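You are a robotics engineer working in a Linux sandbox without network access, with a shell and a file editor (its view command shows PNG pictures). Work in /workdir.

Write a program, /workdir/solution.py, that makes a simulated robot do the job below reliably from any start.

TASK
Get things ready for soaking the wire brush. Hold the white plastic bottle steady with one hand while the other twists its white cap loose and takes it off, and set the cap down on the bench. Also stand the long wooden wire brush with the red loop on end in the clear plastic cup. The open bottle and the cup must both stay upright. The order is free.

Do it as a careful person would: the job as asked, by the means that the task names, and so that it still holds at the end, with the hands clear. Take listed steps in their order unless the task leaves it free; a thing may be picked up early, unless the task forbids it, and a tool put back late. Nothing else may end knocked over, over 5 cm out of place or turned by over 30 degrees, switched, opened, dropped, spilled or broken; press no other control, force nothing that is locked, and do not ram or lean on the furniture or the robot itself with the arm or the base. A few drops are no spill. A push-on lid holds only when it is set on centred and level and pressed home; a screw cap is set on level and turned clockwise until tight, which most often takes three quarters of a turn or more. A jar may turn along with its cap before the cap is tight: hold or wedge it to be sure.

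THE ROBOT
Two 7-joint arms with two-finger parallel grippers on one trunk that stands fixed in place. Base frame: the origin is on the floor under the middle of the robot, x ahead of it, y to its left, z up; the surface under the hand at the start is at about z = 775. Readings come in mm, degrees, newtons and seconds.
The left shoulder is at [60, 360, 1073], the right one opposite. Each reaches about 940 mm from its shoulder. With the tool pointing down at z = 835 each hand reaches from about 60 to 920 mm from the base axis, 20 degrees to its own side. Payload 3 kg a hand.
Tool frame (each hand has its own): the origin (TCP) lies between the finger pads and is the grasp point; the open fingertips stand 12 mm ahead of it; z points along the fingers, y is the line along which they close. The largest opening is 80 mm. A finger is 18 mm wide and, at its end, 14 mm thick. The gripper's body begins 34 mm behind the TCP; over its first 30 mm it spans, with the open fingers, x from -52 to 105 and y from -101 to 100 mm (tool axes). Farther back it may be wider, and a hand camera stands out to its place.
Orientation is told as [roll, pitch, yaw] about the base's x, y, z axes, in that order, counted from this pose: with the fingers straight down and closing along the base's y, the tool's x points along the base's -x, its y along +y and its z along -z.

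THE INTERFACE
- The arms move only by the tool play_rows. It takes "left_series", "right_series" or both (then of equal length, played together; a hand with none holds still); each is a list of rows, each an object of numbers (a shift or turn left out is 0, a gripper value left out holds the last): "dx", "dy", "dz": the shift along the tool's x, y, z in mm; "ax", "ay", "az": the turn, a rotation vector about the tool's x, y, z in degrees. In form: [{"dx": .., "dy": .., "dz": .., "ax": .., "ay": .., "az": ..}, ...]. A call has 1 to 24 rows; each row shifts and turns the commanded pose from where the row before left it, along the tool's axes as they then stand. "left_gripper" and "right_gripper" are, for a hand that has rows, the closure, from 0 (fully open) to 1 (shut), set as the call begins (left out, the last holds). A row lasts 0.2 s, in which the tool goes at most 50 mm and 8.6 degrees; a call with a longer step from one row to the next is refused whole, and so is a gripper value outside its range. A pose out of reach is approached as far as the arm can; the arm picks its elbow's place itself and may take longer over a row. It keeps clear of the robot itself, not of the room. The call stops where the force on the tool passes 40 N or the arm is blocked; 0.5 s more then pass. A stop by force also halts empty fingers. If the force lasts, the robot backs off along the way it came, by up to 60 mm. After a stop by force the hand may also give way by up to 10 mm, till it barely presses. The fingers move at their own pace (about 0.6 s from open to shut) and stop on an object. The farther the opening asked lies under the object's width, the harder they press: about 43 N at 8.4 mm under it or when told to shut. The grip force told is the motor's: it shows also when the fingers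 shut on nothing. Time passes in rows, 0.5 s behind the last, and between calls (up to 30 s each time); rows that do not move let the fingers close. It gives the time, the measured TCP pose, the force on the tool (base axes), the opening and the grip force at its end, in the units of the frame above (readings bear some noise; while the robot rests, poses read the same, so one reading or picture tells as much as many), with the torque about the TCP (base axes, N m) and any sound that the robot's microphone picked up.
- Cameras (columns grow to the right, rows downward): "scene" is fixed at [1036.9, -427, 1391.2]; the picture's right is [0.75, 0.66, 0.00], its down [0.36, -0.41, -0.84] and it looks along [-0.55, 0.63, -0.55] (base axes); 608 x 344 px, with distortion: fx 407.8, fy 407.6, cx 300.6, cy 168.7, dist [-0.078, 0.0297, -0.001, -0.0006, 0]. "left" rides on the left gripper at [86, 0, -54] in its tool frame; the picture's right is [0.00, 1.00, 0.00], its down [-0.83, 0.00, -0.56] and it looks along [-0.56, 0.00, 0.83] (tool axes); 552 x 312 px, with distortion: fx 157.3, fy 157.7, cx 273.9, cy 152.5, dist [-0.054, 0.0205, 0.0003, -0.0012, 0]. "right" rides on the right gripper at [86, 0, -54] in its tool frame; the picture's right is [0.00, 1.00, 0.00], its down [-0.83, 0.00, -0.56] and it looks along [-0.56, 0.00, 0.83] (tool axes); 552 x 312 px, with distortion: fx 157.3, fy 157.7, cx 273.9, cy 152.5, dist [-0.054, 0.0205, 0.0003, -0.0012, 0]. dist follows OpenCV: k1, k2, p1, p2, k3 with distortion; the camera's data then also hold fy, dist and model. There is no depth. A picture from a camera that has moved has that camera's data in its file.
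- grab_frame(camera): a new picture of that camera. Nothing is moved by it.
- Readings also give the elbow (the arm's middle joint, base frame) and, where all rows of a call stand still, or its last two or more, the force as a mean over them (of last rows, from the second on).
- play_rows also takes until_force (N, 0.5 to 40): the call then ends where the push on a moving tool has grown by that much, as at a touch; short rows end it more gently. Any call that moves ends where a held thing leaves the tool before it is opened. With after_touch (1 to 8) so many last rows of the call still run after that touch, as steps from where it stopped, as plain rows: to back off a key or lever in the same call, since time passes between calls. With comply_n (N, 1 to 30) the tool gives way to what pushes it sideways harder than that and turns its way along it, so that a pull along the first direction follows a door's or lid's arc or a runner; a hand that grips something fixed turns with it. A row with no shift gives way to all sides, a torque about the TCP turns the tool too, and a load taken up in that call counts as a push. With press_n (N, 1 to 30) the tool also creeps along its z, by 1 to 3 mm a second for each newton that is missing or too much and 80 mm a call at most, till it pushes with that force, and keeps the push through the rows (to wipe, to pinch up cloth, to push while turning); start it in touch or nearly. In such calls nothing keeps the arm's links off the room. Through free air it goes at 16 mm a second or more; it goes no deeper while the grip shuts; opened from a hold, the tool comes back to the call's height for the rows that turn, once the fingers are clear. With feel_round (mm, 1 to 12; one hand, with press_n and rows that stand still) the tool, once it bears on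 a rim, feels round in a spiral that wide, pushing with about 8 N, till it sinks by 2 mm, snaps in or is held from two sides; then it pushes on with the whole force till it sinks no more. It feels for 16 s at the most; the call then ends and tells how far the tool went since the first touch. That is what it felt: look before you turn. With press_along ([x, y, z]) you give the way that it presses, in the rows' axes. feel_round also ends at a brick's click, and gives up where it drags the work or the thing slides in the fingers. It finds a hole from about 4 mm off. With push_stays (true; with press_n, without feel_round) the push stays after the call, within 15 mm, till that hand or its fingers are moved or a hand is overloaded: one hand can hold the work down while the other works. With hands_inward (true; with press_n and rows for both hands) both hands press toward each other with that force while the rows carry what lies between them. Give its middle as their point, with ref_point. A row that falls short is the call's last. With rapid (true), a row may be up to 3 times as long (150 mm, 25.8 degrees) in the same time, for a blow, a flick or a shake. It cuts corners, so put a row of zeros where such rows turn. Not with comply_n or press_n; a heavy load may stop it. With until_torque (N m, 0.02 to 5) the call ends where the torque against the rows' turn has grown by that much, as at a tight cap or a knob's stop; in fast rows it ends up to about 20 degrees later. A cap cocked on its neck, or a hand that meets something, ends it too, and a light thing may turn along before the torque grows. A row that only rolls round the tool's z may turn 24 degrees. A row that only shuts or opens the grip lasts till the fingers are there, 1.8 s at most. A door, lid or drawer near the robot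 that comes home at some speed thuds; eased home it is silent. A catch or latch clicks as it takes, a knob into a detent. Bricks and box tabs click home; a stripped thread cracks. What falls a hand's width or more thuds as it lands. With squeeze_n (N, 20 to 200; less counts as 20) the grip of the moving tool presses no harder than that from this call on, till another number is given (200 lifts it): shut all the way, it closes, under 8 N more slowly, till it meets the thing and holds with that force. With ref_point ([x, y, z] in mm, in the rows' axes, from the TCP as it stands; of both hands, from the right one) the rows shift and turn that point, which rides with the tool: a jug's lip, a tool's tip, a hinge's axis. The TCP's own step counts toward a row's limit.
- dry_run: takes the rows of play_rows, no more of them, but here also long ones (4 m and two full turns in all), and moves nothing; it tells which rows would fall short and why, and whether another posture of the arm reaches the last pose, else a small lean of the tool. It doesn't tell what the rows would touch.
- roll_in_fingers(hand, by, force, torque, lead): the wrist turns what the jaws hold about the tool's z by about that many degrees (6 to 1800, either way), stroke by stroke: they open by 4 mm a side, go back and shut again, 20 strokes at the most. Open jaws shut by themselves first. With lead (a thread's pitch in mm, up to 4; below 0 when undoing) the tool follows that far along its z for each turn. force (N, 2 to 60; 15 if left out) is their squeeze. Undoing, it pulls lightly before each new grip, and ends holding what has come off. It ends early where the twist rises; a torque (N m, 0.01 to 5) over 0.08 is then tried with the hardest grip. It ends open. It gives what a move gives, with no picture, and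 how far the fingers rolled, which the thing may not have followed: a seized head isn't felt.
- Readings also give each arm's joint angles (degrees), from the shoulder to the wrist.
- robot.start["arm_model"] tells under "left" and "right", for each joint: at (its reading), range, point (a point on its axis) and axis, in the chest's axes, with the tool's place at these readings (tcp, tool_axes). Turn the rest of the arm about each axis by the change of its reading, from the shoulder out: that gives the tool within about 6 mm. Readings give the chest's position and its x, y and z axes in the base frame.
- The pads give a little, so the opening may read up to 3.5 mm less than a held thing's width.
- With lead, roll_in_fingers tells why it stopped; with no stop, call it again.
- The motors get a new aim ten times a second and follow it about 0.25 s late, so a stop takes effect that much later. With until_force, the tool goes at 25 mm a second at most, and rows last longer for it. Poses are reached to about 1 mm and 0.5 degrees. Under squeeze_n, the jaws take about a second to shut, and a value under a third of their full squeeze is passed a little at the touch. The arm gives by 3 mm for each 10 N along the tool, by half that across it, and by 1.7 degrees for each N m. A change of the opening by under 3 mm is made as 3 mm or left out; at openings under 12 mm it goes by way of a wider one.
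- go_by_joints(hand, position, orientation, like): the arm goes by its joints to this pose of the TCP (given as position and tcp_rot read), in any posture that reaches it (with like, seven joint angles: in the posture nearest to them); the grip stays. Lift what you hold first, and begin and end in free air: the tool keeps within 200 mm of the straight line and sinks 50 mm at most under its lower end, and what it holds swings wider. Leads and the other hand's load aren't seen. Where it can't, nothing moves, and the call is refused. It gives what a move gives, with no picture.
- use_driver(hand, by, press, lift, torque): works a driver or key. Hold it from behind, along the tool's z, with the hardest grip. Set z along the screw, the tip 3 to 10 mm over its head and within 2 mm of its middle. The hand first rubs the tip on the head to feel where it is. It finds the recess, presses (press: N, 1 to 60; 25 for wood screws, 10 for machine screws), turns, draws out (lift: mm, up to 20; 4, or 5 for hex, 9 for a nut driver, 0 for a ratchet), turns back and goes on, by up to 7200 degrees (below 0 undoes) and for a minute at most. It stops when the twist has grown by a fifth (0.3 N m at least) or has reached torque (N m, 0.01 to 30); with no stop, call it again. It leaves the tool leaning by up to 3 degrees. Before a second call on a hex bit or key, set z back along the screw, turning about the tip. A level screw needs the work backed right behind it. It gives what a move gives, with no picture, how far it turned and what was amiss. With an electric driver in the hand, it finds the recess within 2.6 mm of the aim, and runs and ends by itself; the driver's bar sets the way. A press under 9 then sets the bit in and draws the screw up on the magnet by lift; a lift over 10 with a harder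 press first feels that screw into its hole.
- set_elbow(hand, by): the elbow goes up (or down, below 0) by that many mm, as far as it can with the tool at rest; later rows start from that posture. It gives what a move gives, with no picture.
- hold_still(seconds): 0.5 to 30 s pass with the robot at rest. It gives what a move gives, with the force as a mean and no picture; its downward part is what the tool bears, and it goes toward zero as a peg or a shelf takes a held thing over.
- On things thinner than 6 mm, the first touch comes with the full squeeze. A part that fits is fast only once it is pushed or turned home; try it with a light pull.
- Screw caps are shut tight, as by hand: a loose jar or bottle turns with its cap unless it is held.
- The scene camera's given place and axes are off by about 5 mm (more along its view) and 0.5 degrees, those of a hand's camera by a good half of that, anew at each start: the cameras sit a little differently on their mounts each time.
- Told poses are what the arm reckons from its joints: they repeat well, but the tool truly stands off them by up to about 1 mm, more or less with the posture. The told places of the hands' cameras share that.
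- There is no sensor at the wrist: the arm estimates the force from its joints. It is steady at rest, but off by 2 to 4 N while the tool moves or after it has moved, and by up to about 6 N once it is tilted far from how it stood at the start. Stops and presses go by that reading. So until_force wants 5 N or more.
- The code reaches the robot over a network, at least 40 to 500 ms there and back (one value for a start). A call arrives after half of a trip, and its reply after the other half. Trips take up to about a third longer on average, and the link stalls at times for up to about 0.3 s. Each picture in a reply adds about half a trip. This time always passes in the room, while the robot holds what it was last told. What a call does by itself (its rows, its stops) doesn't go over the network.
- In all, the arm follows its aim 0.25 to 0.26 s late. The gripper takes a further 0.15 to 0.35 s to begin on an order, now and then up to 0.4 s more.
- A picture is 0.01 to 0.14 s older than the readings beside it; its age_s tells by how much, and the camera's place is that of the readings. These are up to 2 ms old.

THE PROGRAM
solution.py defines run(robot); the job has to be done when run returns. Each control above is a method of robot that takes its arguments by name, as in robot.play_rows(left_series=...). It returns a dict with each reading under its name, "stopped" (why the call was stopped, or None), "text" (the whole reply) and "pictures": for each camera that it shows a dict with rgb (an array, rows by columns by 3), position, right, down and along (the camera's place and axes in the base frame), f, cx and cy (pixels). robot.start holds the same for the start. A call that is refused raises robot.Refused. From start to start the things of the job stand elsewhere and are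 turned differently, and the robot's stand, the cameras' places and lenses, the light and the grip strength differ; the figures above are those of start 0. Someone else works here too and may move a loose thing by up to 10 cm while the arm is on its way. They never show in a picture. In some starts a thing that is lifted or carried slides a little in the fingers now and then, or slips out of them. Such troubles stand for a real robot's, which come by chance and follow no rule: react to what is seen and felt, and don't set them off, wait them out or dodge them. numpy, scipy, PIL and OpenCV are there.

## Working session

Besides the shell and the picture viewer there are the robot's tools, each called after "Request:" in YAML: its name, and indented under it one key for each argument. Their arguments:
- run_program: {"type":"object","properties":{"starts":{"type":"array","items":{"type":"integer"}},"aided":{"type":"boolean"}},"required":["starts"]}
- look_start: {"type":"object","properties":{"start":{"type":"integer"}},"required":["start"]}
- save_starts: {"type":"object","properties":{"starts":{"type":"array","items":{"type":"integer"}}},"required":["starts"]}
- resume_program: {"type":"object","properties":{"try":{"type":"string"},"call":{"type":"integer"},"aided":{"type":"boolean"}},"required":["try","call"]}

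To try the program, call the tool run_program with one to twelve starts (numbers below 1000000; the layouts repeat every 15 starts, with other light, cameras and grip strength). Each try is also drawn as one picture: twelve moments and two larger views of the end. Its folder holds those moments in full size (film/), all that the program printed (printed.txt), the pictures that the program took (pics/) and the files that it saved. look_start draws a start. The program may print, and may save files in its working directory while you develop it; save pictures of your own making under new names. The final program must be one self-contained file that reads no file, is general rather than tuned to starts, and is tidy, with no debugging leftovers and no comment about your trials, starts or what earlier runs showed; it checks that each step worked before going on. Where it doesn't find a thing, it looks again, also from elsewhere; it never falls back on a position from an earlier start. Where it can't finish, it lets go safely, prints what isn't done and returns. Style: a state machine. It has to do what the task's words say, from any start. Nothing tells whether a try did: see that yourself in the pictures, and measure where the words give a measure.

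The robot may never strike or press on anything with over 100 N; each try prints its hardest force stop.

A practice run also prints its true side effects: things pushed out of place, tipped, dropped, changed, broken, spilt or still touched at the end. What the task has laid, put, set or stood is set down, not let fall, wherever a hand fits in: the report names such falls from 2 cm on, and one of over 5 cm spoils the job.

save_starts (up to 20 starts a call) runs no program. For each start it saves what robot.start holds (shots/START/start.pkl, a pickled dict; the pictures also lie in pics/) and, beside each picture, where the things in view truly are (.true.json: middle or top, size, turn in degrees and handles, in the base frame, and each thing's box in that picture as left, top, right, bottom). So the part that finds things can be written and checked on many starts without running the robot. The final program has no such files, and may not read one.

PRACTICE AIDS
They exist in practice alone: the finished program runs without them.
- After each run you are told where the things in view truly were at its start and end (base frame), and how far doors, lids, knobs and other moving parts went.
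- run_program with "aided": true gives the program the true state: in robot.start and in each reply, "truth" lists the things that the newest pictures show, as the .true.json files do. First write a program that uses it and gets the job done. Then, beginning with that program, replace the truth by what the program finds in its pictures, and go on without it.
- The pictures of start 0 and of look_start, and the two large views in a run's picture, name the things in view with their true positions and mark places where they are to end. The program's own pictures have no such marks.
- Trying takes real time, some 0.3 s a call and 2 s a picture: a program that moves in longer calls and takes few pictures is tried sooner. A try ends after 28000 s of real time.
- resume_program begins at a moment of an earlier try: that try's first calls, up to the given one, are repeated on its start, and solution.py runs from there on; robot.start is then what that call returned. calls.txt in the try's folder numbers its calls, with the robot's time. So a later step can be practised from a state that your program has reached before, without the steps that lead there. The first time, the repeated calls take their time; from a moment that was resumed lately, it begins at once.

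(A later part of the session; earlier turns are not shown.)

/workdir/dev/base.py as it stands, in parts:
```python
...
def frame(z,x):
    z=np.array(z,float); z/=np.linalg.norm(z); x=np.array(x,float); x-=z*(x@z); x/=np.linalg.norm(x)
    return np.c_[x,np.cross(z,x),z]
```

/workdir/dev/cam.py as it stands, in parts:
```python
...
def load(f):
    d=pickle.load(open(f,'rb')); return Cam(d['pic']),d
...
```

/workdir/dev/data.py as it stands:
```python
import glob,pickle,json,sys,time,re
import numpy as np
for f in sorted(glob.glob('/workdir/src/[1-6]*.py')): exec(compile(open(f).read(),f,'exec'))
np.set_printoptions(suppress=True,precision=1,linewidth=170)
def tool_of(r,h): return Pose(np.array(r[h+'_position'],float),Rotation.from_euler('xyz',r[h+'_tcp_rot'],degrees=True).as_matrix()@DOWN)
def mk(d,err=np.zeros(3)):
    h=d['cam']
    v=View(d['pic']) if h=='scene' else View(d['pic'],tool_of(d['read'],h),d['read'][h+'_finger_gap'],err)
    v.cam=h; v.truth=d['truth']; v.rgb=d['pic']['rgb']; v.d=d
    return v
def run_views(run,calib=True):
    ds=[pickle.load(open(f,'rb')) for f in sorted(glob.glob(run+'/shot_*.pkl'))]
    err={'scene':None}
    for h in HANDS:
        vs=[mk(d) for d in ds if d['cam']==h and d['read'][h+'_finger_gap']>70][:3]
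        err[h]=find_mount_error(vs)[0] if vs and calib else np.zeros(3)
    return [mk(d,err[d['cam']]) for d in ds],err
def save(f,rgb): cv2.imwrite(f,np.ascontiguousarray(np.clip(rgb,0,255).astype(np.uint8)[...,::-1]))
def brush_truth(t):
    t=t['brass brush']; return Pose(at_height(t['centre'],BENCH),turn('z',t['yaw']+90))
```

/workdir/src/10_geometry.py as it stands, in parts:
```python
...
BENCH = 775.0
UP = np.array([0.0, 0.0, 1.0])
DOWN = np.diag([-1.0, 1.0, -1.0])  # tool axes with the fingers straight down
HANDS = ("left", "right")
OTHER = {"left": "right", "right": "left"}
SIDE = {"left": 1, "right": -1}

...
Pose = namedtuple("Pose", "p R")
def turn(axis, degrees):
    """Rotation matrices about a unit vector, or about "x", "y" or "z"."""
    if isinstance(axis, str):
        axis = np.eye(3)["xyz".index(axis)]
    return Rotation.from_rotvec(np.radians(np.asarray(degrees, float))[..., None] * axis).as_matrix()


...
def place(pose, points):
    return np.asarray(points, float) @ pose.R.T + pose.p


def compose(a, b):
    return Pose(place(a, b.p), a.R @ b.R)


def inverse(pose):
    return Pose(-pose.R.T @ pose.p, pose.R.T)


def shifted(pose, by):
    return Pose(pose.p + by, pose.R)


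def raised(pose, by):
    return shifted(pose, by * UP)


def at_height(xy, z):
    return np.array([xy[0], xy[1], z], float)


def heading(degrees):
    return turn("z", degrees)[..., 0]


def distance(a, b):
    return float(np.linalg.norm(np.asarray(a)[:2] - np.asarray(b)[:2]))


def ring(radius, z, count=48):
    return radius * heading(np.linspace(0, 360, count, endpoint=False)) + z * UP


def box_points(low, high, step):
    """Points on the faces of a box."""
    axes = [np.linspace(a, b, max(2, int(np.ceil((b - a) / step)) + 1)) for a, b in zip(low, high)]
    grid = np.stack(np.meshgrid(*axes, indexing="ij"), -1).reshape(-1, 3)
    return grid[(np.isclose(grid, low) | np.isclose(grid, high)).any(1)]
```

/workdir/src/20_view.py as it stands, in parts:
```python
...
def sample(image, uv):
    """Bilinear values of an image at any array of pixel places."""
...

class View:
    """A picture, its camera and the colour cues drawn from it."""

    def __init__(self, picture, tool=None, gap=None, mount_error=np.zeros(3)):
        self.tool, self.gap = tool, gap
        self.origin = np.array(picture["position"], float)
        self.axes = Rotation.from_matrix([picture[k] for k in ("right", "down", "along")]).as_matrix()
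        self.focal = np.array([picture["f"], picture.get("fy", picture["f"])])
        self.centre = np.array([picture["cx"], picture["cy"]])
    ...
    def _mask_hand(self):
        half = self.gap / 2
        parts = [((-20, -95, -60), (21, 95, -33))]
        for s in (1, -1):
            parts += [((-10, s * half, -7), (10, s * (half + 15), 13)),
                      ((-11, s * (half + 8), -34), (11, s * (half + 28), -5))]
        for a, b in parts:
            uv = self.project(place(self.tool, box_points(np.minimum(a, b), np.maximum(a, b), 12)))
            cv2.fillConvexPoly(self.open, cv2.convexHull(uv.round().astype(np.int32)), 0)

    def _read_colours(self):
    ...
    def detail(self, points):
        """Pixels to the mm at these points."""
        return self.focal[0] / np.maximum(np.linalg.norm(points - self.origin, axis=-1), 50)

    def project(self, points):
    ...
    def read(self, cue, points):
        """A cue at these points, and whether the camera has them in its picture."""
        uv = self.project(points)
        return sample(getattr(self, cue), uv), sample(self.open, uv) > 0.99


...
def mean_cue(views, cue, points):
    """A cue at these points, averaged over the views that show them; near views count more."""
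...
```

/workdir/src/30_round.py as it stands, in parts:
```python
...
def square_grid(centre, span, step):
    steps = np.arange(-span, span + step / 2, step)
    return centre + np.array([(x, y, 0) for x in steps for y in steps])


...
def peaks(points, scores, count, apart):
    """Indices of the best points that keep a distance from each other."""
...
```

View /workdir/tmp/a.png

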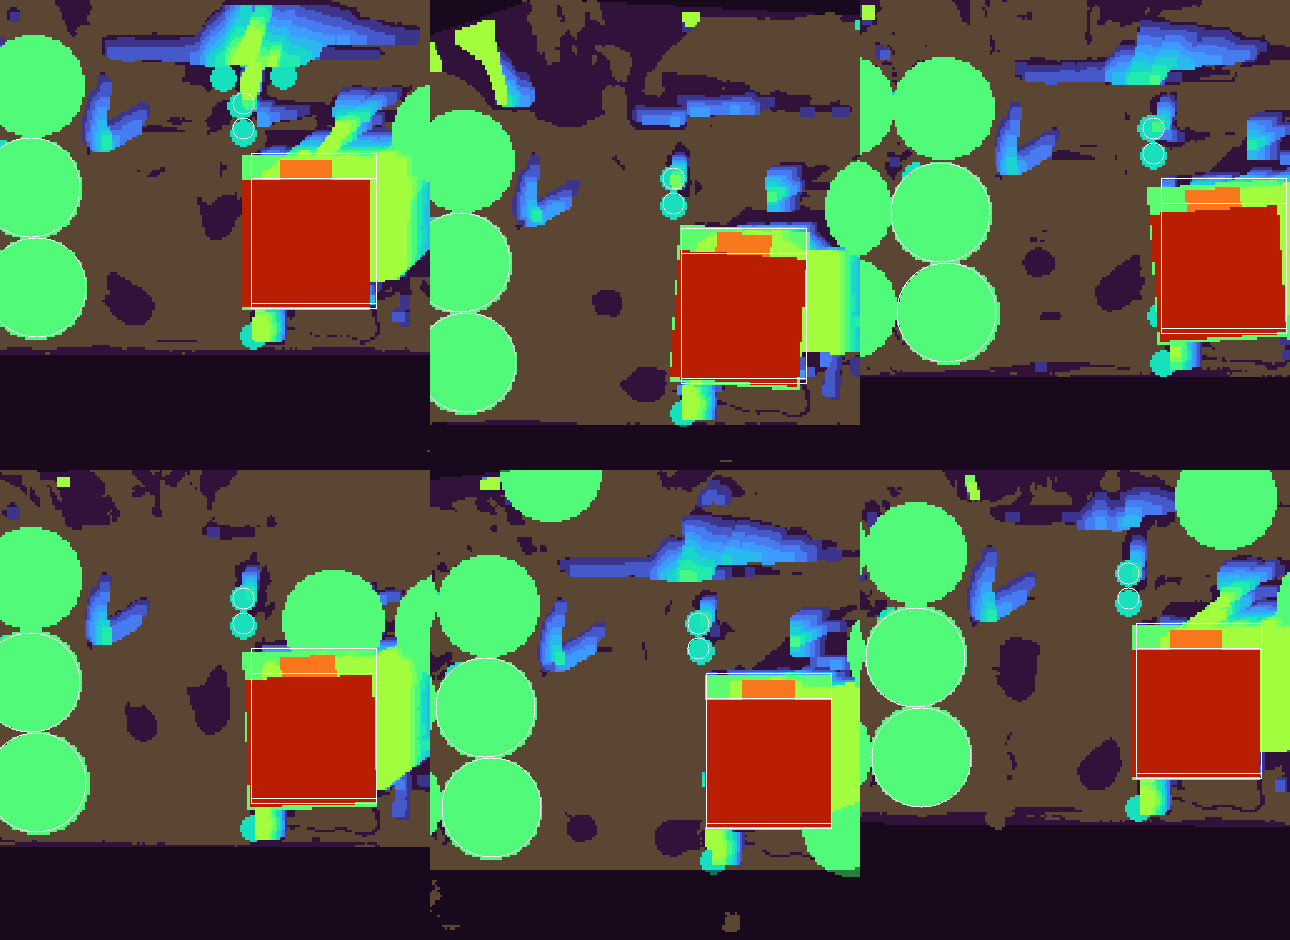

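```bash
cd /workdir && cat > src/50_room.py <<'E'

# ---------------------------------------------------------------- what stands in the way

def cylinder(foot, radius, top):
    return at_height(foot, 0) + np.vstack([ring(radius, BENCH, 24), ring(radius, top, 24)])


class Room:
    """A height map of what stands on the bench, apart from the things of the job."""

    CELL = 5.0
    CORNER = np.array([150.0, -650.0, BENCH])
    SHAPE = (200, 260, 50)
    SPOOL_TOP, CANISTER_TOP, LID_TOP = 841.0, 827.0, 917.0
    # boxes round the middle of the dryer's lid: x from, x to, half width, top
    DRYER = ((-125, 125, 125, 921), (-132, 142, 126, 842), (142, 166, 126, 827), (166, 182, 126, 807),
             (120, 168, 52, 896))

    def __init__(self, views):
        self.views = views
        index = np.stack(np.meshgrid(*map(np.arange, self.SHAPE[:2]), [0], indexing="ij"), -1)[:, :, 0]
        self.cells = self.CORNER + self.CELL * index
        self.wood = mean_cue(views, "wood", self.cells) > 0.5
        self.bench = self._hull(self.cells[ndimage.binary_opening(self.wood, np.ones((8, 8)))])
        self.solids = self._dryer() + self._spools()
        self.height = self._heights(self.solids)
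        self.field = self.free = None

    def finish(self, things):
        """Add the small clutter; things are the solids that the job's own things take up."""
        theirs = self._heights(things) > BENCH
        self.solids += [can for can in self._canisters() if not (self._hull(can) & theirs).any()]
        self.height = np.maximum(self._heights(self.solids), self._carve(self.solids + things))
        solid = self.height[..., None] > BENCH + self.CELL * (np.arange(self.SHAPE[2]) + 0.1)
        self.field = ndimage.distance_transform_edt(~solid).astype(np.float32) * self.CELL - self.CELL / 2
        self.free = ndimage.distance_transform_edt((self.wood | theirs) & (self.height == BENCH)) * self.CELL

    def top(self, points):
        return self._look_up(self.height, points)

    def bare_round(self, points):
        """How far the bench is bare round these points."""
        return self._look_up(self.free, points)

    def clearance(self, points):
        return self._look_up(self.field, points)

    def _look_up(self, table, points):
        index = np.moveaxis((points - self.CORNER) / self.CELL, -1, 0)[:table.ndim]
        return ndimage.map_coordinates(table, index, order=1, mode="nearest")

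    def _hull(self, points):
        return convex_mask(self.SHAPE[:2], (points - self.CORNER)[:, 1::-1] / self.CELL)

    def _heights(self, solids):
        height = np.full(self.SHAPE[:2], BENCH)
        for solid in solids:
            height = np.maximum(height, self._hull(solid) * solid[:, 2].max())
        return height

    def _level(self, z):
        return self.cells + (z - BENCH) * UP

    def _in_all(self, cue, z, wanted=True):
        """Cells of a level where no view speaks against the cue, or against its absence."""
        values, seen = np.array([view.read(cue, self._level(z)) for view in self.views]).transpose(1, 0, 2, 3)
        return (((values > 0.5) == wanted) | (seen == 0)).all(0) & (seen.sum(0) > 0)

    def _dryer(self):
        lid = (self._in_all("wood", self.LID_TOP, wanted=False) & self.bench).astype(np.float32)
        offsets = np.moveaxis(np.mgrid[-42:43, -42:43], 0, -1) * self.CELL
        fits = []
        for yaw in np.arange(-44, 45, 2):
            reach = np.abs(offsets @ turn("z", yaw)[:2, :2]).max(-1)
            inside, outside = reach < 122, (reach > 122) & (reach < 145)
            scores = cv2.filter2D(lid, -1, inside / inside.sum() - 0.5 * outside / outside.sum())
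            fits.append((scores.max(), yaw, scores.argmax()))
        score, yaw, cell = max(fits)
        pose = Pose(at_height(self.cells.reshape(-1, 3)[cell], 0), turn("z", yaw))
        return [place(pose, box_points((low, -half, BENCH), (high, half, top), 60))
                for low, high, half, top in self.DRYER if score > 0.5]

    def _cylinders(self, inner, outer, mark, radius, top):
        """Round things with a disc of radius mark on top, where one cue lies inside another."""
        reach = np.hypot(*np.mgrid[-12:13, -12:13]) * self.CELL
        disc, rim = reach < mark - 4, (reach > mark + 6) & (reach < mark + 18)
        inside, outside = (cv2.filter2D(cue, -1, k / k.sum()) for cue, k in ((inner, disc), (outer, rim)))
        scores = np.where(self.bench & (inside > 0.6) & (outside > 0.6), inside + outside, -np.inf)
        points = self.cells.reshape(-1, 3)
        return [cylinder(points[i], radius, top) for i in peaks(points, scores.ravel(), 16, 1.75 * radius)]

    def _spools(self):
        hub, card = (mean_cue(self.views, cue, self._level(self.SPOOL_TOP)) for cue in ("dark", "wood"))
        return self._cylinders(hub, card, 27, 101, self.SPOOL_TOP)

    def _canisters(self):
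        white = self._in_all("white", self.CANISTER_TOP).astype(np.float32)
        return self._cylinders(white, 1 - white, 22, 24, self.CANISTER_TOP)

    def _carve(self, solids):
        """Whatever hides the wood from every camera and is none of these solids."""
        unknown = []
        for view in self.views:
            known = sum(convex_mask(view.open.shape, view.project(solid)) for solid in solids) > 0
            unknown.append(view.open * ~ndimage.binary_dilation(known, iterations=3))
        height = np.full(self.SHAPE[:2], BENCH)
        standing = ndimage.binary_erosion(self.bench, iterations=3)
        for z in np.arange(BENCH + 4, 855, 8):
            witnesses = sum(sample(mask, view.project(self._level(z))) for view, mask in zip(self.views, unknown))
            standing &= self._in_all("wood", z, wanted=False) & (witnesses > 1.5)
            height[standing] = z + 4
        return ndimage.grey_dilation(ndimage.grey_opening(height, 2), 3)


class Scene:
    """The room and where the things of the job are; a thing that is nowhere on the bench is None."""

    def __init__(self, room, bottle, cup, brush, cap=None, brush_in_cup=False):
        self.room, self.bottle, self.cup, self.brush, self.cap = room, bottle, cup, brush, cap
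        self.brush_in_cup = brush_in_cup

    def changed(self, **places):
        return Scene(**{**vars(self), **places})

    def _posts(self):
        """Upright cylinders: name, foot, radius, top."""
        posts = [("bottle", self.bottle, 38, 885), ("bottle", self.bottle, 28, 905), ("bottle", self.bottle, 18, 937),
                 ("cup", self.cup, *((75, 990) if self.brush_in_cup else (40, 886))), ("cap", self.cap, 18, 792)]
        return [post for post in posts if post[1] is not None]

    def solids(self):
        brush = [] if self.brush is None else [place(self.brush, BRUSH_SHAPE)]
        return brush + [cylinder(foot, radius, top) for _, foot, radius, top in self._posts()]

    def clearance(self, points, skip=()):
        """How far these points are from everything but the bench top and the things named in skip."""
        gaps = [self.room.clearance(points), np.hypot(points[..., 0], points[..., 1]) - TRUNK_RADIUS]
        for name, foot, radius, top in self._posts():
            if name not in skip:
                out = np.linalg.norm((points - foot)[..., :2], axis=-1) - radius
                gaps.append(np.hypot(np.maximum(out, 0), np.maximum(points[..., 2] - top, 0)))
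        if self.brush is not None and "brush" not in skip:
            local = (points - self.brush.p) @ self.brush.R
            gaps.append(np.linalg.norm(np.maximum(np.abs(local - [0, 0, 10]) - [104, 20, 11], 0), axis=-1))
        return np.minimum.reduce(gaps)
E
python - <<'E'
s=open('/workdir/src/20_view.py').read()
s=s.replace('''class View:''','''def convex_mask(shape, corners):
    """A mask of the convex hull of these (column, row) places."""
    mask = np.zeros(shape, np.uint8)
    if len(corners):
        hull = cv2.convexHull(np.round(np.clip(corners, -1e4, 1e4) * 8).astype(np.int32))
        cv2.fillConvexPoly(mask, hull, 1, shift=3)
    return mask > 0


class View:''')
s=s.replace('''            cv2.fillConvexPoly(self.open, cv2.convexHull(uv.round().astype(np.int32)), 0)
''','''            self.open[convex_mask(self.open.shape, uv)] = 0
''')
open('/workdir/src/20_view.py','w').write(s)
s=open('/workdir/src/10_geometry.py').read()
s=s.replace('''HANDS = ("left", "right")
OTHER = {"left": "right", "right": "left"}
''','''TRUNK_RADIUS = 70.0
''')
open('/workdir/src/10_geometry.py','w').write(s)
s=open('/workdir/dev/data.py').read()
s=s.replace("np.set_printoptions","HANDS=('left','right')\nnp.set_printoptions")
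open('/workdir/dev/data.py','w').write(s)
E
cat > src/60_arm.py <<'E'

# ---------------------------------------------------------------- the arms' shape and reach

def hand_shape(gap):
    """Spheres (x, y, z, radius) that cover the hand, in its tool frame."""
    boxes = [((-21, -101, -40), (21, 101, -34)), ((-31, -101, -100), (31, 101, -55)),
             ((-52, -17, -80), (-31, 17, -42)), ((76, -13, -80), (106, 13, -48))]
    fingers = np.vstack([box_points((-9, gap / 2, -6), (9, gap / 2 + 14, 12), 20),
                         box_points((-10, gap / 2 + 8, -34), (10, gap / 2 + 26, -15), 20)])
    points = np.vstack([box_points(low, high, 22) for low, high in boxes] + [fingers, fingers * [1, -1, 1]])
    lumps = [(0, 0, -135, 50), (0, 0, -175, 48), (0, -62, -128, 28), (0, 80, -115, 22), (55, 0, -82, 12)]
    return np.vstack([np.c_[points, np.zeros(len(points))], lumps])


class Arm:
    """Kinematics of one arm, for many postures at once."""

    WRIST_BACK, WRIST_OFFSET, FULL_STRETCH = 207.0, 88.0, 712.0
    RADII = np.array([70, 70, 65, 62, 58, 50, 50, 55, 52, 48])

    def __init__(self, start, side):
        model = start["arm_model"][side]
        chest = Pose(np.array(start["chest position"], float), np.array(start["chest axes"], float).T)
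        self.side = side
        self.zero = np.array(model["at"])
        self.low, self.high = np.array(model["range"]).T
        self.points = place(chest, model["point"])
        self.axes = np.array(model["axis"]) @ chest.R.T
        self.axes /= np.linalg.norm(self.axes, axis=1, keepdims=True)
        self.tool = compose(chest, Pose(model["tcp"], Rotation.from_matrix(model["tool_axes"]).as_matrix().T))
        self.seeds = np.array([(swing, 20, twist, 110, roll, 60, spin) for swing, twist in ((20, 0), (80, -50))
                               for roll in (-110, 0, 110) for spin in (-150, -45, 60)], float)

    def forward(self, q):
        """Tool poses, and a point on each joint's axis and that axis."""
        R, shift = np.tile(np.eye(3), (len(q), 1, 1)), np.zeros((len(q), 3))
        points, axes = np.empty((2, len(q), 7, 3))
        for j in range(7):
            points[:, j], axes[:, j] = R @ self.points[j] + shift, R @ self.axes[j]
            R = R @ turn(self.axes[j], q[:, j] - self.zero[j])
            shift = points[:, j] - R @ self.points[j]
        return Pose(R @ self.tool.p + shift, R @ self.tool.R), points, axes

    def solve(self, goal, q, steps):
        """Postures near q that reach the goals, kept off the joints' ends, and whether they do."""
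        for left in range(steps, -1, -1):
            tool, points, axes = self.forward(q)
            miss = np.hstack([(goal.p - tool.p) / 300,
                              Rotation.from_matrix(goal.R @ tool.R.transpose(0, 2, 1)).as_rotvec()])
            if left == 0:
                return q, np.linalg.norm(miss, axis=1) < 0.008
            Jt = np.concatenate([np.cross(axes, tool.p[:, None] - points) / 300, axes], 2)
            J = Jt.transpose(0, 2, 1)
            ease = (np.maximum(self.low + 35 - q, 0) - np.maximum(q - self.high + 35, 0)) * 0.005 * (left > 3)
            change = ease + (Jt @ np.linalg.solve(J @ Jt + 1e-3 * np.eye(6),
                                                  miss[..., None] - J @ ease[..., None]))[..., 0]
            change *= np.minimum(1, 0.35 / (np.abs(change).max(1, keepdims=True) + 1e-9))
            q = np.clip(q + np.degrees(change), self.low, self.high)

    def leeway(self, q):
        return np.minimum(q - self.low, self.high - q).min(-1)

    def links(self, q):
        """Middles of the spheres (RADII) that cover the arm from the elbow to the wrist."""
        tool, points, axes = self.forward(q)
        elbow, wrist, across, back = points[:, 3], points[:, 4], axes[:, 5], -tool.R[:, :, 2]
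        fore = [elbow + t * (wrist - elbow) + out * across
                for t, out in ((0, 0), (0.2, 0), (0.4, 0), (0.6, 35), (0.8, 70), (1, 80), (1, 0))]
        return np.stack([points[:, 2], *fore, tool.p + self.WRIST_BACK * back,
                         tool.p + (self.WRIST_BACK + 35) * back], 1)

    def spheres(self, q, gap):
        """Spheres (x, y, z, radius) that cover the arm and its hand in one posture."""
        q, shape = np.atleast_2d(q), hand_shape(gap)
        tool = self.forward(q)[0]
        hand = np.c_[shape[:, :3] @ tool.R[0].T + tool.p[0], shape[:, 3]]
        return np.vstack([np.c_[self.links(q)[0], self.RADII], hand])

    def slack(self, pose):
        """How much of the arm's length is to spare at a tool pose."""
        x, y, z = (self.points[0] - pose.p) @ pose.R
        return self.FULL_STRETCH - np.hypot(np.hypot(x, y) - self.WRIST_OFFSET, z + self.WRIST_BACK)

    def gate(self, pose, height):
        """The pose at a height over this one, drawn in toward the shoulder until it is well in reach."""
        gate = Pose(at_height(pose.p, max(height, pose.p[2])), pose.R)
        inward = at_height(self.points[0] - pose.p, 0)
        for _ in range(30):
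            if self.slack(gate) > 45:
                break
            gate = shifted(gate, 15 * inward / np.linalg.norm(inward))
        return gate
E
cat > src/65_plan.py <<'E'

# ---------------------------------------------------------------- planning

HIGH, HIGH_WITH_BRUSH = 1100.0, 1180.0  # heights from which a hand may swing round freely
HOLD_HEIGHT, HOLD_TILT, HOLD_SHORT = 868.0, 20.0, 8.0
CAP_GRIP_HEIGHT, CAP_BELOW_TCP = 934.0, 14.0
STROKE = 70.0
CAP_OPENING, BRUSH_OPENING = 48.0, 42.0
BRUSH_LEAN = 14.0

Route = namedtuple("Route", "arm poses postures merit")


def between(a, b, share):
    swing = Rotation.from_matrix(a.R.T @ b.R).as_rotvec()
    return Pose(a.p + share * (b.p - a.p), a.R @ Rotation.from_rotvec(share * swing).as_matrix())


def stacked(poses):
    return Pose(np.array([pose.p for pose in poses]), np.array([pose.R for pose in poses]))


def sphere_gaps(middles, radii, others):
    """For each row of spheres, the least gap to the other spheres."""
    gaps = np.full(middles.shape[:-1], np.inf)
    for radius in np.unique(others[:, 3]):
        tree = cKDTree(others[others[:, 3] == radius, :3])
        gaps = np.minimum(gaps, tree.query(middles, distance_upper_bound=radius + 130)[0] - radius)
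    return (gaps - radii).min(-1)


def find_routes(scene, arms, paths, gap, skip=(), least=5.0, height=HIGH, posture=None, other=None, load=None):
    """Yield routes along these (merit, poses) paths that are free and in reach, the better ones first.

    A route begins at a gate at the given height, or else from a given posture. other holds the
    spheres of the other arm, and load the points of a carried thing in the tool frame.
    """
    shape = hand_shape(gap)
    if load is not None:
        shape = np.vstack([shape, np.c_[load, np.zeros(len(load))]])

    def room_round(middles, radii):
        gaps = (scene.clearance(middles, skip) - radii).min(-1)
        return gaps if other is None else np.minimum(gaps, sphere_gaps(middles, radii, other))

    def room_for_hand(tools):
        return room_round(shape[:, :3] @ tools.R.transpose(0, 2, 1) + tools.p[:, None], shape[:, 3])

    def follow(arm, chosen):
        ways = [poses if posture is not None else [arm.gate(poses[0], height), *poses] for _, poses in chosen]
        seeds = arm.seeds if posture is None else np.atleast_2d(posture)
        q, good, steps = np.tile(seeds, (len(ways), 1)), np.arange(len(ways) * len(seeds)), 40
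        room, leeway, postures = np.full(len(q), 30.0), np.full(len(q), 30.0), []
        for leg, share in [(0, 0)] + list(itertools.product(range(len(ways[0]) - 1), (0.25, 0.5, 0.75, 1))):
            tools = stacked([between(way[leg], way[leg + 1], share) for way in ways])
            which = good // len(seeds)
            q[good], reached = arm.solve(Pose(tools.p[which], tools.R[which]), q[good], steps)
            links = arm.links(q[good])
            room[good] = np.minimum.reduce([room[good], room_for_hand(tools)[which], room_round(links, arm.RADII),
                                            (links[..., 2] - arm.RADII).min(1) - BENCH - 15])
            leeway[good] = np.minimum(leeway[good], arm.leeway(q[good]))
            good, steps = good[reached & (room[good] > least) & (leeway[good] > 5)], 8
            if not len(good):
                return []
            if share in (0, 1):
                postures.append(q.copy())
        elbow = arm.links(q[good])[:, 1, 2]
        merits = room[good] + 0.6 * leeway[good] + np.minimum(elbow - 1250, 0) / 15
        best = {i // len(seeds): (i, merit) for merit, i in sorted(zip(merits, good))}
        return [Route(arm, ways[k], [at[i] for at in postures], merit + chosen[k][0])
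                for k, (i, merit) in best.items()]

    if not paths:
        return
    room = room_for_hand(stacked([poses[-1] for _, poses in paths]))
    order = np.argsort([-merit - min(gap, 30) for (merit, _), gap in zip(paths, room)])
    queues = [[paths[i] for i in order if room[i] > least and all(arm.slack(pose) > 8 for pose in paths[i][1])][:240]
              for arm in arms]
    for first in range(0, 240, 24):
        routes = [route for arm, queue in zip(arms, queues) if queue[first:]
                  for route in follow(arm, queue[first:first + 24])]
        yield from sorted(routes, key=lambda route: -route.merit)[:6]


def pointing_down(yaw):
    return turn("z", yaw) @ DOWN


def hold_path(bottle, yaw):
    """Poses that bring the fingers round the bottle's body from the side, the camera underneath."""
    ahead = heading(yaw)
    hold = Pose(at_height(bottle, HOLD_HEIGHT) - HOLD_SHORT * ahead, turn("z", yaw) @ turn("y", HOLD_TILT - 90) @ DOWN)
    return [shifted(hold, 55 * UP - 80 * ahead), shifted(hold, -30 * ahead), hold]


def twist_path(bottle, yaw):
    """Poses over the cap and at the beginning and end of a stroke round it."""
    cap = at_height(bottle, CAP_GRIP_HEIGHT)
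    begin, end = (Pose(cap, pointing_down(yaw + way * STROKE / 2)) for way in (-1, 1))
    return [raised(begin, 45), begin, end]


def yaw_of(pose):
    """The heading of a tool whose fingers close level."""
    return np.degrees(np.arctan2(-pose.R[0, 1], pose.R[1, 1]))


def cap_routes(scene, arm, start, posture, other=None, keep_free=()):
    """Routes that carry the cap from a pose in the air to a bare spot of the bench."""
    spots = square_grid(at_height(start.p, BENCH), 300, 20)
    bare = np.minimum(scene.room.bare_round(spots), scene.changed(cap=None).clearance(spots + 10 * UP))
    for foot in keep_free:
        bare = np.minimum(bare, np.linalg.norm(spots - foot, axis=1) - 40)
    paths = []
    for (spot, room), swing in itertools.product(zip(spots[bare > 38], bare[bare > 38]), range(-150, 151, 30)):
        down = Pose(spot + CAP_BELOW_TCP * UP, turn("z", swing) @ start.R)
        merit = 0.4 * min(room, 80) - 0.08 * distance(spot, start.p) - 0.03 * abs(swing)
        paths.append((merit, [start, Pose(at_height(spot, start.p[2]), down.R), down]))
    return find_routes(scene.changed(cap=None), [arm], paths, CAP_OPENING, least=12, posture=posture, other=other)


def opening_plans(scene, arms, home, least=8):
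    """Yield routes for holding the bottle, twisting its cap and setting the cap down."""
    paths = [(0, hold_path(scene.bottle, yaw)) for yaw in range(-110, 111, 5)]
    for hold in itertools.islice(find_routes(scene, arms, paths, 80, {"bottle"}, least), 10):
        arm = next(arm for arm in arms if arm is not hold.arm)
        holder = hold.arm.spheres(hold.postures[-1], 76)
        twists = [(0, twist_path(scene.bottle, yaw_of(hold.poses[-1]) + flip)) for flip in (0, 180)]
        for twist in find_routes(scene, [arm], twists, CAP_OPENING, {"bottle"}, least=0, other=holder):
            lifted = raised(twist.poses[-1], 35)
            way_home = np.linspace(scene.bottle, home, 8)
            for carry in cap_routes(scene, arm, lifted, twist.postures[-1], holder, way_home):
                yield hold, twist, carry
                break


def bottle_routes(scene, arms, to):
    """Routes that take the bottle by its top and carry it just over the bench."""
    line = np.linspace(scene.bottle, to, 12)
    if min(scene.room.bare_round(line[-1:])[0], scene.clearance(line + 12 * UP, {"bottle"}).min()) < 46:
        return iter(())
    paths = []
    for yaw in range(-180, 180, 20):
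        take, put = (Pose(at_height(foot, CAP_GRIP_HEIGHT - 1), pointing_down(yaw)) for foot in (scene.bottle, to))
        paths.append((-0.03 * abs(yaw), [raised(take, 70), take, put]))
    return find_routes(scene, arms, paths, CAP_OPENING, {"bottle"})


def roomier_places(scene, arms):
    """Yield places near the bottle where there is room to hold and open it, the nearest first."""
    feet = square_grid(scene.bottle, 210, 30)
    for foot in sorted(feet, key=lambda foot: distance(foot, scene.bottle))[1:]:
        if any(bottle_routes(scene, arms, foot)) and any(
                opening_plans(scene.changed(bottle=foot), arms, scene.bottle, least=20)):
            yield foot


def brush_grasp(brush, along, tilt, roll, skew, flip=0):
    """The tool pose that takes the lying brush across its stick, the fingertips just over the bench.

    The fingers lean toward the bristles by tilt; without flip the camera is on that side.
    """
    yaw = np.degrees(np.arctan2(brush.R[1, 0], brush.R[0, 0]))
    R = turn("z", yaw + skew) @ turn("x", roll) @ turn("y", -tilt) @ pointing_down(180 + flip)
    reach = np.abs(R[2]) @ [9, BRUSH_OPENING / 2 + 14, 12]
    middle = np.interp(along, (-92, -78, -50, -30, -5), (-4, -6, -2, 4, 3))
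    return Pose(at_height(place(brush, [along, middle, 7]), BENCH + 2 + reach), R)


def pick_routes(scene, arms, for_cup, least):
    """Routes that take the brush: by its loop end to stand it up, or else anywhere to lay it elsewhere."""
    alongs = (-76, -68, -58, -48) if for_cup else (-76, -62, -48, 0, 12, 24, 32)
    tilts = range(0, 41, 8) if for_cup else range(-40, 41, 10)
    paths = []
    for along, tilt, roll, skew, flip in itertools.product(alongs, tilts, (0, -4, 4, -8, 8), (0, -15, 15),
                                                           (0,) if for_cup else (0, 180)):
        grasp = brush_grasp(scene.brush, along, tilt, roll, skew, flip)
        merit = -1.2 * abs(roll) - 0.5 * abs(skew)
        merit -= 0.25 * abs(along + 76) + 0.3 * abs(tilt - 32) if for_cup else 0.1 * abs(along - 15) + 0.2 * abs(tilt)
        paths.append((merit, [raised(grasp, 100), grasp]))
    return find_routes(scene, arms, paths, BRUSH_OPENING, {"brush"}, least, HIGH_WITH_BRUSH)


def stand_path(cup, grip, yaw, lean=BRUSH_LEAN):
    """Poses that lower the brush, held as grip tells, into the cup with its top leaning away from the hand."""
    along = grip.R[:, 0]
    across = np.cross([0, 0, 1], along)
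    across /= np.linalg.norm(across)
    in_tool = np.c_[along, across, np.cross(along, across)]
    R = turn("z", yaw) @ turn("y", lean) @ np.c_[-UP, [0, 1, 0], [1, 0, 0]] @ in_tool.T
    tip = at_height(cup, BENCH + 5) - 7 * heading(yaw)
    inside = Pose(tip - R @ place(grip, BRUSH_TIP), R)
    over = raised(inside, 130)
    return [shifted(over, 15 * UP - 115 * heading(yaw)), over, inside]


def stand_routes(scene, arm, grip, least=8):
    paths = [(0, stand_path(scene.cup, grip, yaw)) for yaw in range(-180, 180, 10)]
    return find_routes(scene.changed(brush=None), [arm], paths, BRUSH_OPENING, (), least, HIGH_WITH_BRUSH)


def standing_picks(scene, arms, least):
    """Yield routes that take the brush in a grip in which it can be stood in the cup."""
    for route in itertools.islice(pick_routes(scene, arms, True, least), 24):
        if any(stand_routes(scene, route.arm, compose(inverse(route.poses[-1]), scene.brush))):
            yield route


def lay_routes(scene, arms, arm, grasp, brush):
    """Routes that lay the brush, taken at grasp where it lay, where it is easy to take by its loop end."""
    grip, empty = compose(inverse(grasp), brush), scene.changed(brush=None)
    paths = []
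    spots = square_grid(at_height(scene.cup, BENCH), 400, 25)
    for yaw in range(-180, 180, 20):
        lying = Pose(spots, turn("z", yaw))
        points = spots[:, None] + BRUSH_SHAPE[::4] @ lying.R.T
        room = np.minimum(empty.room.bare_round(points), empty.clearance(points)).min(1)
        takes = [brush_grasp(Pose(spot, lying.R), -76, 24, 0, 0) for spot in spots[room > 20]]
        shape = hand_shape(BRUSH_OPENING)
        for spot, bare, take in zip(spots[room > 20], room[room > 20], takes):
            ease = min(empty.clearance(place(take, shape[:, :3])).min(), max(a.slack(take) for a in arms) - 20)
            if ease > 18:
                down = compose(Pose(spot, lying.R), inverse(grip))
                paths.append((0.3 * min(bare, 45) + 0.5 * min(ease, 40) - 0.05 * abs(yaw), [raised(down, 100), down]))
    return find_routes(empty, [arm], paths, BRUSH_OPENING, (), 10, HIGH_WITH_BRUSH, load=place(grip, BRUSH_SHAPE))
E
cat > dev/layouts.py <<'E'
LAY={0:((530,115),(698,-48),(803,104,0),(0,0)),1:((376,-45),(538,32),(845,7,-79),(-150,0)),2:((557,-117),(618,29),(847,-133,-88),(-50,-100)),
3:((638,74),(705,-78),(883,-49,-102),(0,-50)),4:((652,-35),(635,102),(896,56,-86),(-50,0)),5:((410,-97),(427,80),(808,-57,-107),(-100,-50)),
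6:((541,-86),(713,69),(531,91,79),(0,-50)),7:((525,48),(606,-88),(779,-55,-107),(-100,-50)),8:((520,-97),(652,-16),(823,-90,76),(0,-100)),
9:((409,81),(536,73),(819,-82,-87),(-100,-50)),10:((603,-7),(837,-40),(753,4,0),(-50,-100)),11:((581,-125),(715,-54),(595,54,92),(0,-100)),
12:((523,19),(642,40),(846,-54,80),(-50,-50)),13:((595,76),(707,-27),(803,54,0),(0,-50)),14:((411,81),(470,-91),(845,-1,-71),(-100,-50))}
def ideal_scene(k,grow=5):
    b,c,br,off=LAY[k]; o=np.array([*off,0.])
    r=Room.__new__(Room)
    index = np.stack(np.meshgrid(*map(np.arange, r.SHAPE[:2]), [0], indexing="ij"), -1)[:, :, 0]
    r.cells=r.CORNER+r.CELL*index; x,y,_=np.moveaxis(r.cells-o,-1,0)
    r.wood=(x>450)&(x<1000); r.bench=r.wood
    r.solids=[box_points((l,-h,775),(hi,h+grow,t),60)+[660,-240,0]+o for l,hi,h,t in r.DRYER]
    r.solids+=[cylinder(np.array([x,y,0])+o,101,841) for x,y in((572,314),(773,326),(975,320),(580,516),(780,525))]
    r.solids+=[cylinder(np.array([x,y,0])+o,24,827) for x,y in((890,-100),(940,-100))]
    r.solids+=[box_points((455,-175,775),(525,-105,855),60)+o,box_points((860,115,775),(980,215,800),60)+o]
    r._canisters=lambda:[]; r._carve=lambda s:r._heights([]); r.finish([])
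    return Scene(r,at_height(b,775),at_height(c,775),Pose(at_height(br,775),turn('z',br[2]+90)))
START=pickle.load(open('/workdir/shots/0/start.pkl','rb'))
ARMS=[Arm(START,s) for s in HANDS]
def desc(r): return f"{r.arm.side} p={r.poses[-1].p.round()} yaw={yaw_of(r.poses[-1]):.0f} tilt={np.degrees(np.arccos(-r.poses[-1].R[2,2])):.0f} m={r.merit:.0f} q={r.postures[-1].round()}"
E
cat > tmp/t.py <<'E'
exec(open('dev/data.py').read());exec(open('dev/layouts.py').read())
for k in map(int,sys.argv[1:]):
    sc=ideal_scene(k); t=time.time()
    p=next(opening_plans(sc,ARMS,sc.bottle),None)
    print(k,'open',round(time.time()-t,1),'none' if p is None else '\n   '+'\n   '.join(desc(r) for r in p))
    if p is None:
        t=time.time(); print('   shift',next(roomier_places(sc,ARMS),None),round(time.time()-t,1))
E
export OMP_NUM_THREADS=1; (python tmp/t.py 0 1 2 3 4 5 6 > tmp/o1 2>&1 & python tmp/t.py 7 8 9 10 11 12 13 14 > tmp/o2 2>&1; wait); cat tmp/o1 tmp/o2
```

```text
<string>:20: RuntimeWarning: invalid value encountered in arccos
0 open 1.3 
   left p=[522. 116. 868.] yaw=-5 tilt=70 m=29 q=[ -80.  -34.  120.  142. -144.   37. -167.]
   right p=[530. 115. 934.] yaw=-150 tilt=nan m=27 q=[  52.   29.   -8.   98.    5.   53. -168.]
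   right p=[690.  95. 789.] yaw=60 tilt=nan m=41 q=[ 51.  68. -27.  57.  29.  61. -35.]
1 open 6.3 none
   shift [376. -15. 775.] 6.7
2 open 0.1 none
   shift [ 527. -147.  775.] 4.6
3 open 1.2 
   right p=[630.  71. 868.] yaw=20 tilt=70 m=30 q=[  71.   44.  -35.  104. -150.   27. -177.]
   left p=[638.  74. 934.] yaw=-125 tilt=nan m=27 q=[  58.   30.  -35.  104.   21.   53. -112.]
   left p=[778.  74. 789.] yaw=-125 tilt=nan m=44 q=[  38.   67.  -27.   59.   29.   60. -115.]
4 open 0.0 none
   shift [532. -35. 775.] 12.4
5 open 0.1 none
   shift [560. -97. 775.] 12.9
6 open 1.0 
   left p=[537. -79. 868.] yaw=-60 tilt=70 m=33 q=[  24.   30.   15.  121.  151.   40. -172.]
   right p=[541. -86. 934.] yaw=155 tilt=0 m=27 q=[  78.   17.  -49.  125.   19.   45. -138.]
   right p=[721. -46. 789.] yaw=125 tilt=0 m=44 q=[  52.   62.  -38.   76.   41.   56. -119.]
<string>:20: RuntimeWarning: invalid value encountered in arccos
7 open 1.5 
   right p=[518.  45. 868.] yaw=25 tilt=70 m=28 q=[ -86.  -36.  133.  127. -154.   35. -167.]
   left p=[525.  48. 934.] yaw=60 tilt=0 m=27 q=[100.  33. -70. 122.  40.  53.  67.]
   left p=[665.  88. 789.] yaw=60 tilt=0 m=53 q=[ 65.  58. -48.  96.  53.  52.  55.]
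8 open 3.5 
   left p=[513. -93. 868.] yaw=-30 tilt=70 m=15 q=[ -86.  -39.  135.  120. -157.   32. -165.]
   right p=[520. -97. 934.] yaw=5 tilt=nan m=24 q=[ 27.   8.   2. 131.  -0.  41.  25.]
   right p=[ 740. -137.  789.] yaw=-85 tilt=nan m=24 q=[ 34.  53. -20.  83.  22.  47.  91.]
9 open 1.5 
   right p=[402.  76. 868.] yaw=35 tilt=70 m=35 q=[  42.   19.   14.  141. -154.   52. -194.]
   left p=[409.  81. 934.] yaw=-110 tilt=0 m=26 q=[106. -11. -69. 146. -16.  39. -59.]
   left p=[569. -59. 789.] yaw=-110 tilt=0 m=48 q=[ 76.  53. -41.  98.  45.  47. -97.]
10 open 7.2 
   left p=[595.  -5. 868.] yaw=-15 tilt=70 m=20 q=[ -96.  -42.  133.  118. -149.   30. -169.]
   right p=[603.  -7. 934.] yaw=20 tilt=0 m=27 q=[ 60.  29. -31. 103.  18.  52.   2.]
   right p=[683. -87. 789.] yaw=170 tilt=0 m=38 q=[  30.   46.   -8.   95.    8.   40. -151.]
11 open 3.6 
   left p=[ 576. -118.  868.] yaw=-55 tilt=70 m=24 q=[  42.   35.   -1.  110.  158.   36. -166.]
   right p=[ 581. -125.  934.] yaw=-20 tilt=0 m=27 q=[ 86.  32. -66. 120.  38.  53.  19.]
   right p=[ 801. -125.  789.] yaw=-80 tilt=0 m=28 q=[ 41.  75. -46.  55.  49.  66.  81.]
12 open 1.1 
   right p=[516.  16. 868.] yaw=25 tilt=70 m=34 q=[  38.   22.    5.  134. -157.   48. -192.]
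   left p=[523.  19. 934.] yaw=60 tilt=0 m=27 q=[100.  35. -68. 119.  41.  55.  69.]
   left p=[743.  79. 789.] yaw=60 tilt=0 m=32 q=[ 53.  67. -46.  73.  50.  60.  60.]
13 open 6.1 none
   shift [565. 106. 775.] 13.1
14 open 1.6 
   right p=[404.  76. 868.] yaw=35 tilt=70 m=35 q=[  42.   19.   14.  141. -154.   52. -194.]
   left p=[411.  81. 934.] yaw=-110 tilt=0 m=26 q=[106. -11. -69. 146. -16.  39. -60.]
   left p=[571.   1. 789.] yaw=-110 tilt=0 m=55 q=[  74.   48.  -41.  106.   46.   43. -103.]
```

```bash
cd /workdir && cat > tmp/t.py <<'E'
exec(open('dev/data.py').read());exec(open('dev/layouts.py').read())
import warnings; warnings.simplefilter('ignore')
sh=hand_shape(80)
for k in map(int,sys.argv[1:]):
    sc=ideal_scene(k); print('layout',k)
    o=[]
    for yaw in range(-90,61,10):
        path=hold_path(sc.bottle,yaw)
        c=min((sc.clearance(place(p,sh[:,:3]),{'bottle'})-sh[:,3]).min() for p in path)
        s=f'{yaw}:{c:.0f}'
        if c>3:
            for a in ARMS:
                r=next(find_routes(sc,[a],[(0,path)],80,{'bottle'},-100),None)
                if r:
                    l=a.links(np.array(r.postures)); cl=(sc.clearance(l,{'bottle'})-a.RADII).min(0)
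                    s+=f'[{a.side[0]} lee{a.leeway(np.array(r.postures)).min():.0f} arm{cl.min():.0f}@{cl.argmin()} z{(l[...,2]-a.RADII).min():.0f}]'
        o.append(s)
    print('  ',' '.join(o))
E
export OMP_NUM_THREADS=1; (python tmp/t.py 1 2 8 > tmp/o1 2>&1 & python tmp/t.py 5 13 10 > tmp/o2 2>&1; wait); cat tmp/o1 tmp/o2
cat > tmp/t2.py <<'E'
exec(open('dev/data.py').read());exec(open('dev/layouts.py').read())
vs,_=run_views('runs/004_start8',False)
ims=[]
for v in [v for v in vs if v.cam=='scene'][2:4]:
    im=cv2.resize(v.rgb,None,fx=1.4,fy=1.4,interpolation=cv2.INTER_CUBIC)
    for a in ARMS:
        sp=a.spheres(np.array(v.d['read'][a.side+'_joint angles']),v.d['read'][a.side+'_finger_gap'])
        for s in sp:
            u=v.project(s[:3])*1.4
            cv2.circle(im,tuple(int(x) for x in u),int(s[3]*v.detail(s[:3])*1.4),(255,0,0) if a.side=='left' else (0,160,0),1)
    ims.append(im)
save('tmp/a.png',np.hstack(ims))
E
python tmp/t2.py
```

```text
layout 1
   -90:21[l lee18 arm50@8 z887][r lee18 arm37@1 z887] -80:32[l lee15 arm58@8 z887][r lee14 arm35@1 z887] -70:39[l lee11 arm78@8 z887][r lee9 arm34@1 z887] -60:31 -50:23 -40:17[r lee18 arm-97@4 z829] -30:12[l lee16 arm-32@5 z887][r lee19 arm-100@5 z823] -20:8[r lee18 arm-56@6 z817] -10:6[l lee14 arm-52@9 z845][r lee13 arm-52@9 z809] 0:5[l lee17 arm-43@9 z879] 10:4[l lee17 arm-63@4 z887] 20:1 30:-2 40:-6 50:-14 60:-14
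layout 2
   -90:-14 -80:-1 -70:-1 -60:0 -50:0 -40:10 -30:19 -20:7[r lee17 arm-94@1 z806] -10:-2 0:-2 10:-2 20:-3 30:-22 40:-30 50:-38 60:-52
layout 8
   -90:0 -80:3[l lee31 arm47@8 z887][r lee11 arm-80@1 z842] -70:12[l lee27 arm61@8 z887] -60:25[l lee10 arm86@8 z887][r lee16 arm-97@2 z833] -50:39[r lee18 arm-92@2 z828] -40:55 -30:50[l lee7 arm11@1 z887] -20:31[r lee17 arm-67@2 z808] -10:17[l lee14 arm-87@1 z862][r lee14 arm-76@1 z796] 0:10[l lee15 arm-88@2 z878] 10:5[l lee15 arm-96@2 z887][r lee16 arm35@1 z887] 20:5 30:3 40:-2 50:-2 60:-13
layout 5
   -90:-22 -80:-21 -70:-4 -60:-1 -50:0 -40:6[r lee19 arm-78@4 z824] -30:10[l lee20 arm-25@4 z887][r lee18 arm-52@5 z818] -20:7[l lee6 arm-55@3 z858][r lee13 arm-10@4 z811] -10:5[l lee17 arm-64@3 z868] 0:5[l lee16 arm-74@3 z882][r lee6 arm-65@5 z804] 10:3 20:3 30:0 40:-2 50:-3 60:-14
layout 13
   -90:-10 -80:-10 -70:-10 -60:-10 -50:-7 -40:12[r lee9 arm-83@0 z833] -30:15 -20:15 -10:15[l lee13 arm57@1 z887] 0:15[l lee6 arm-23@1 z887] 10:18[r lee8 arm-95@1 z781] 20:26 30:41 40:35 50:21[l lee18 arm-97@1 z887] 60:8[l lee15 arm-86@1 z887][r lee21 arm14@8 z887]
layout 10
   -90:-2 -80:-8 -70:-10 -60:-7 -50:-2 -40:4[r lee9 arm-97@1 z828] -30:15 -20:15 -10:16 0:25[l lee8 arm-99@1 z778][r lee6 arm-97@2 z816] 10:34 20:45[r lee6 arm44@6 z887] 30:19 40:6[l lee17 arm-96@1 z887] 50:-0 60:-22
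```

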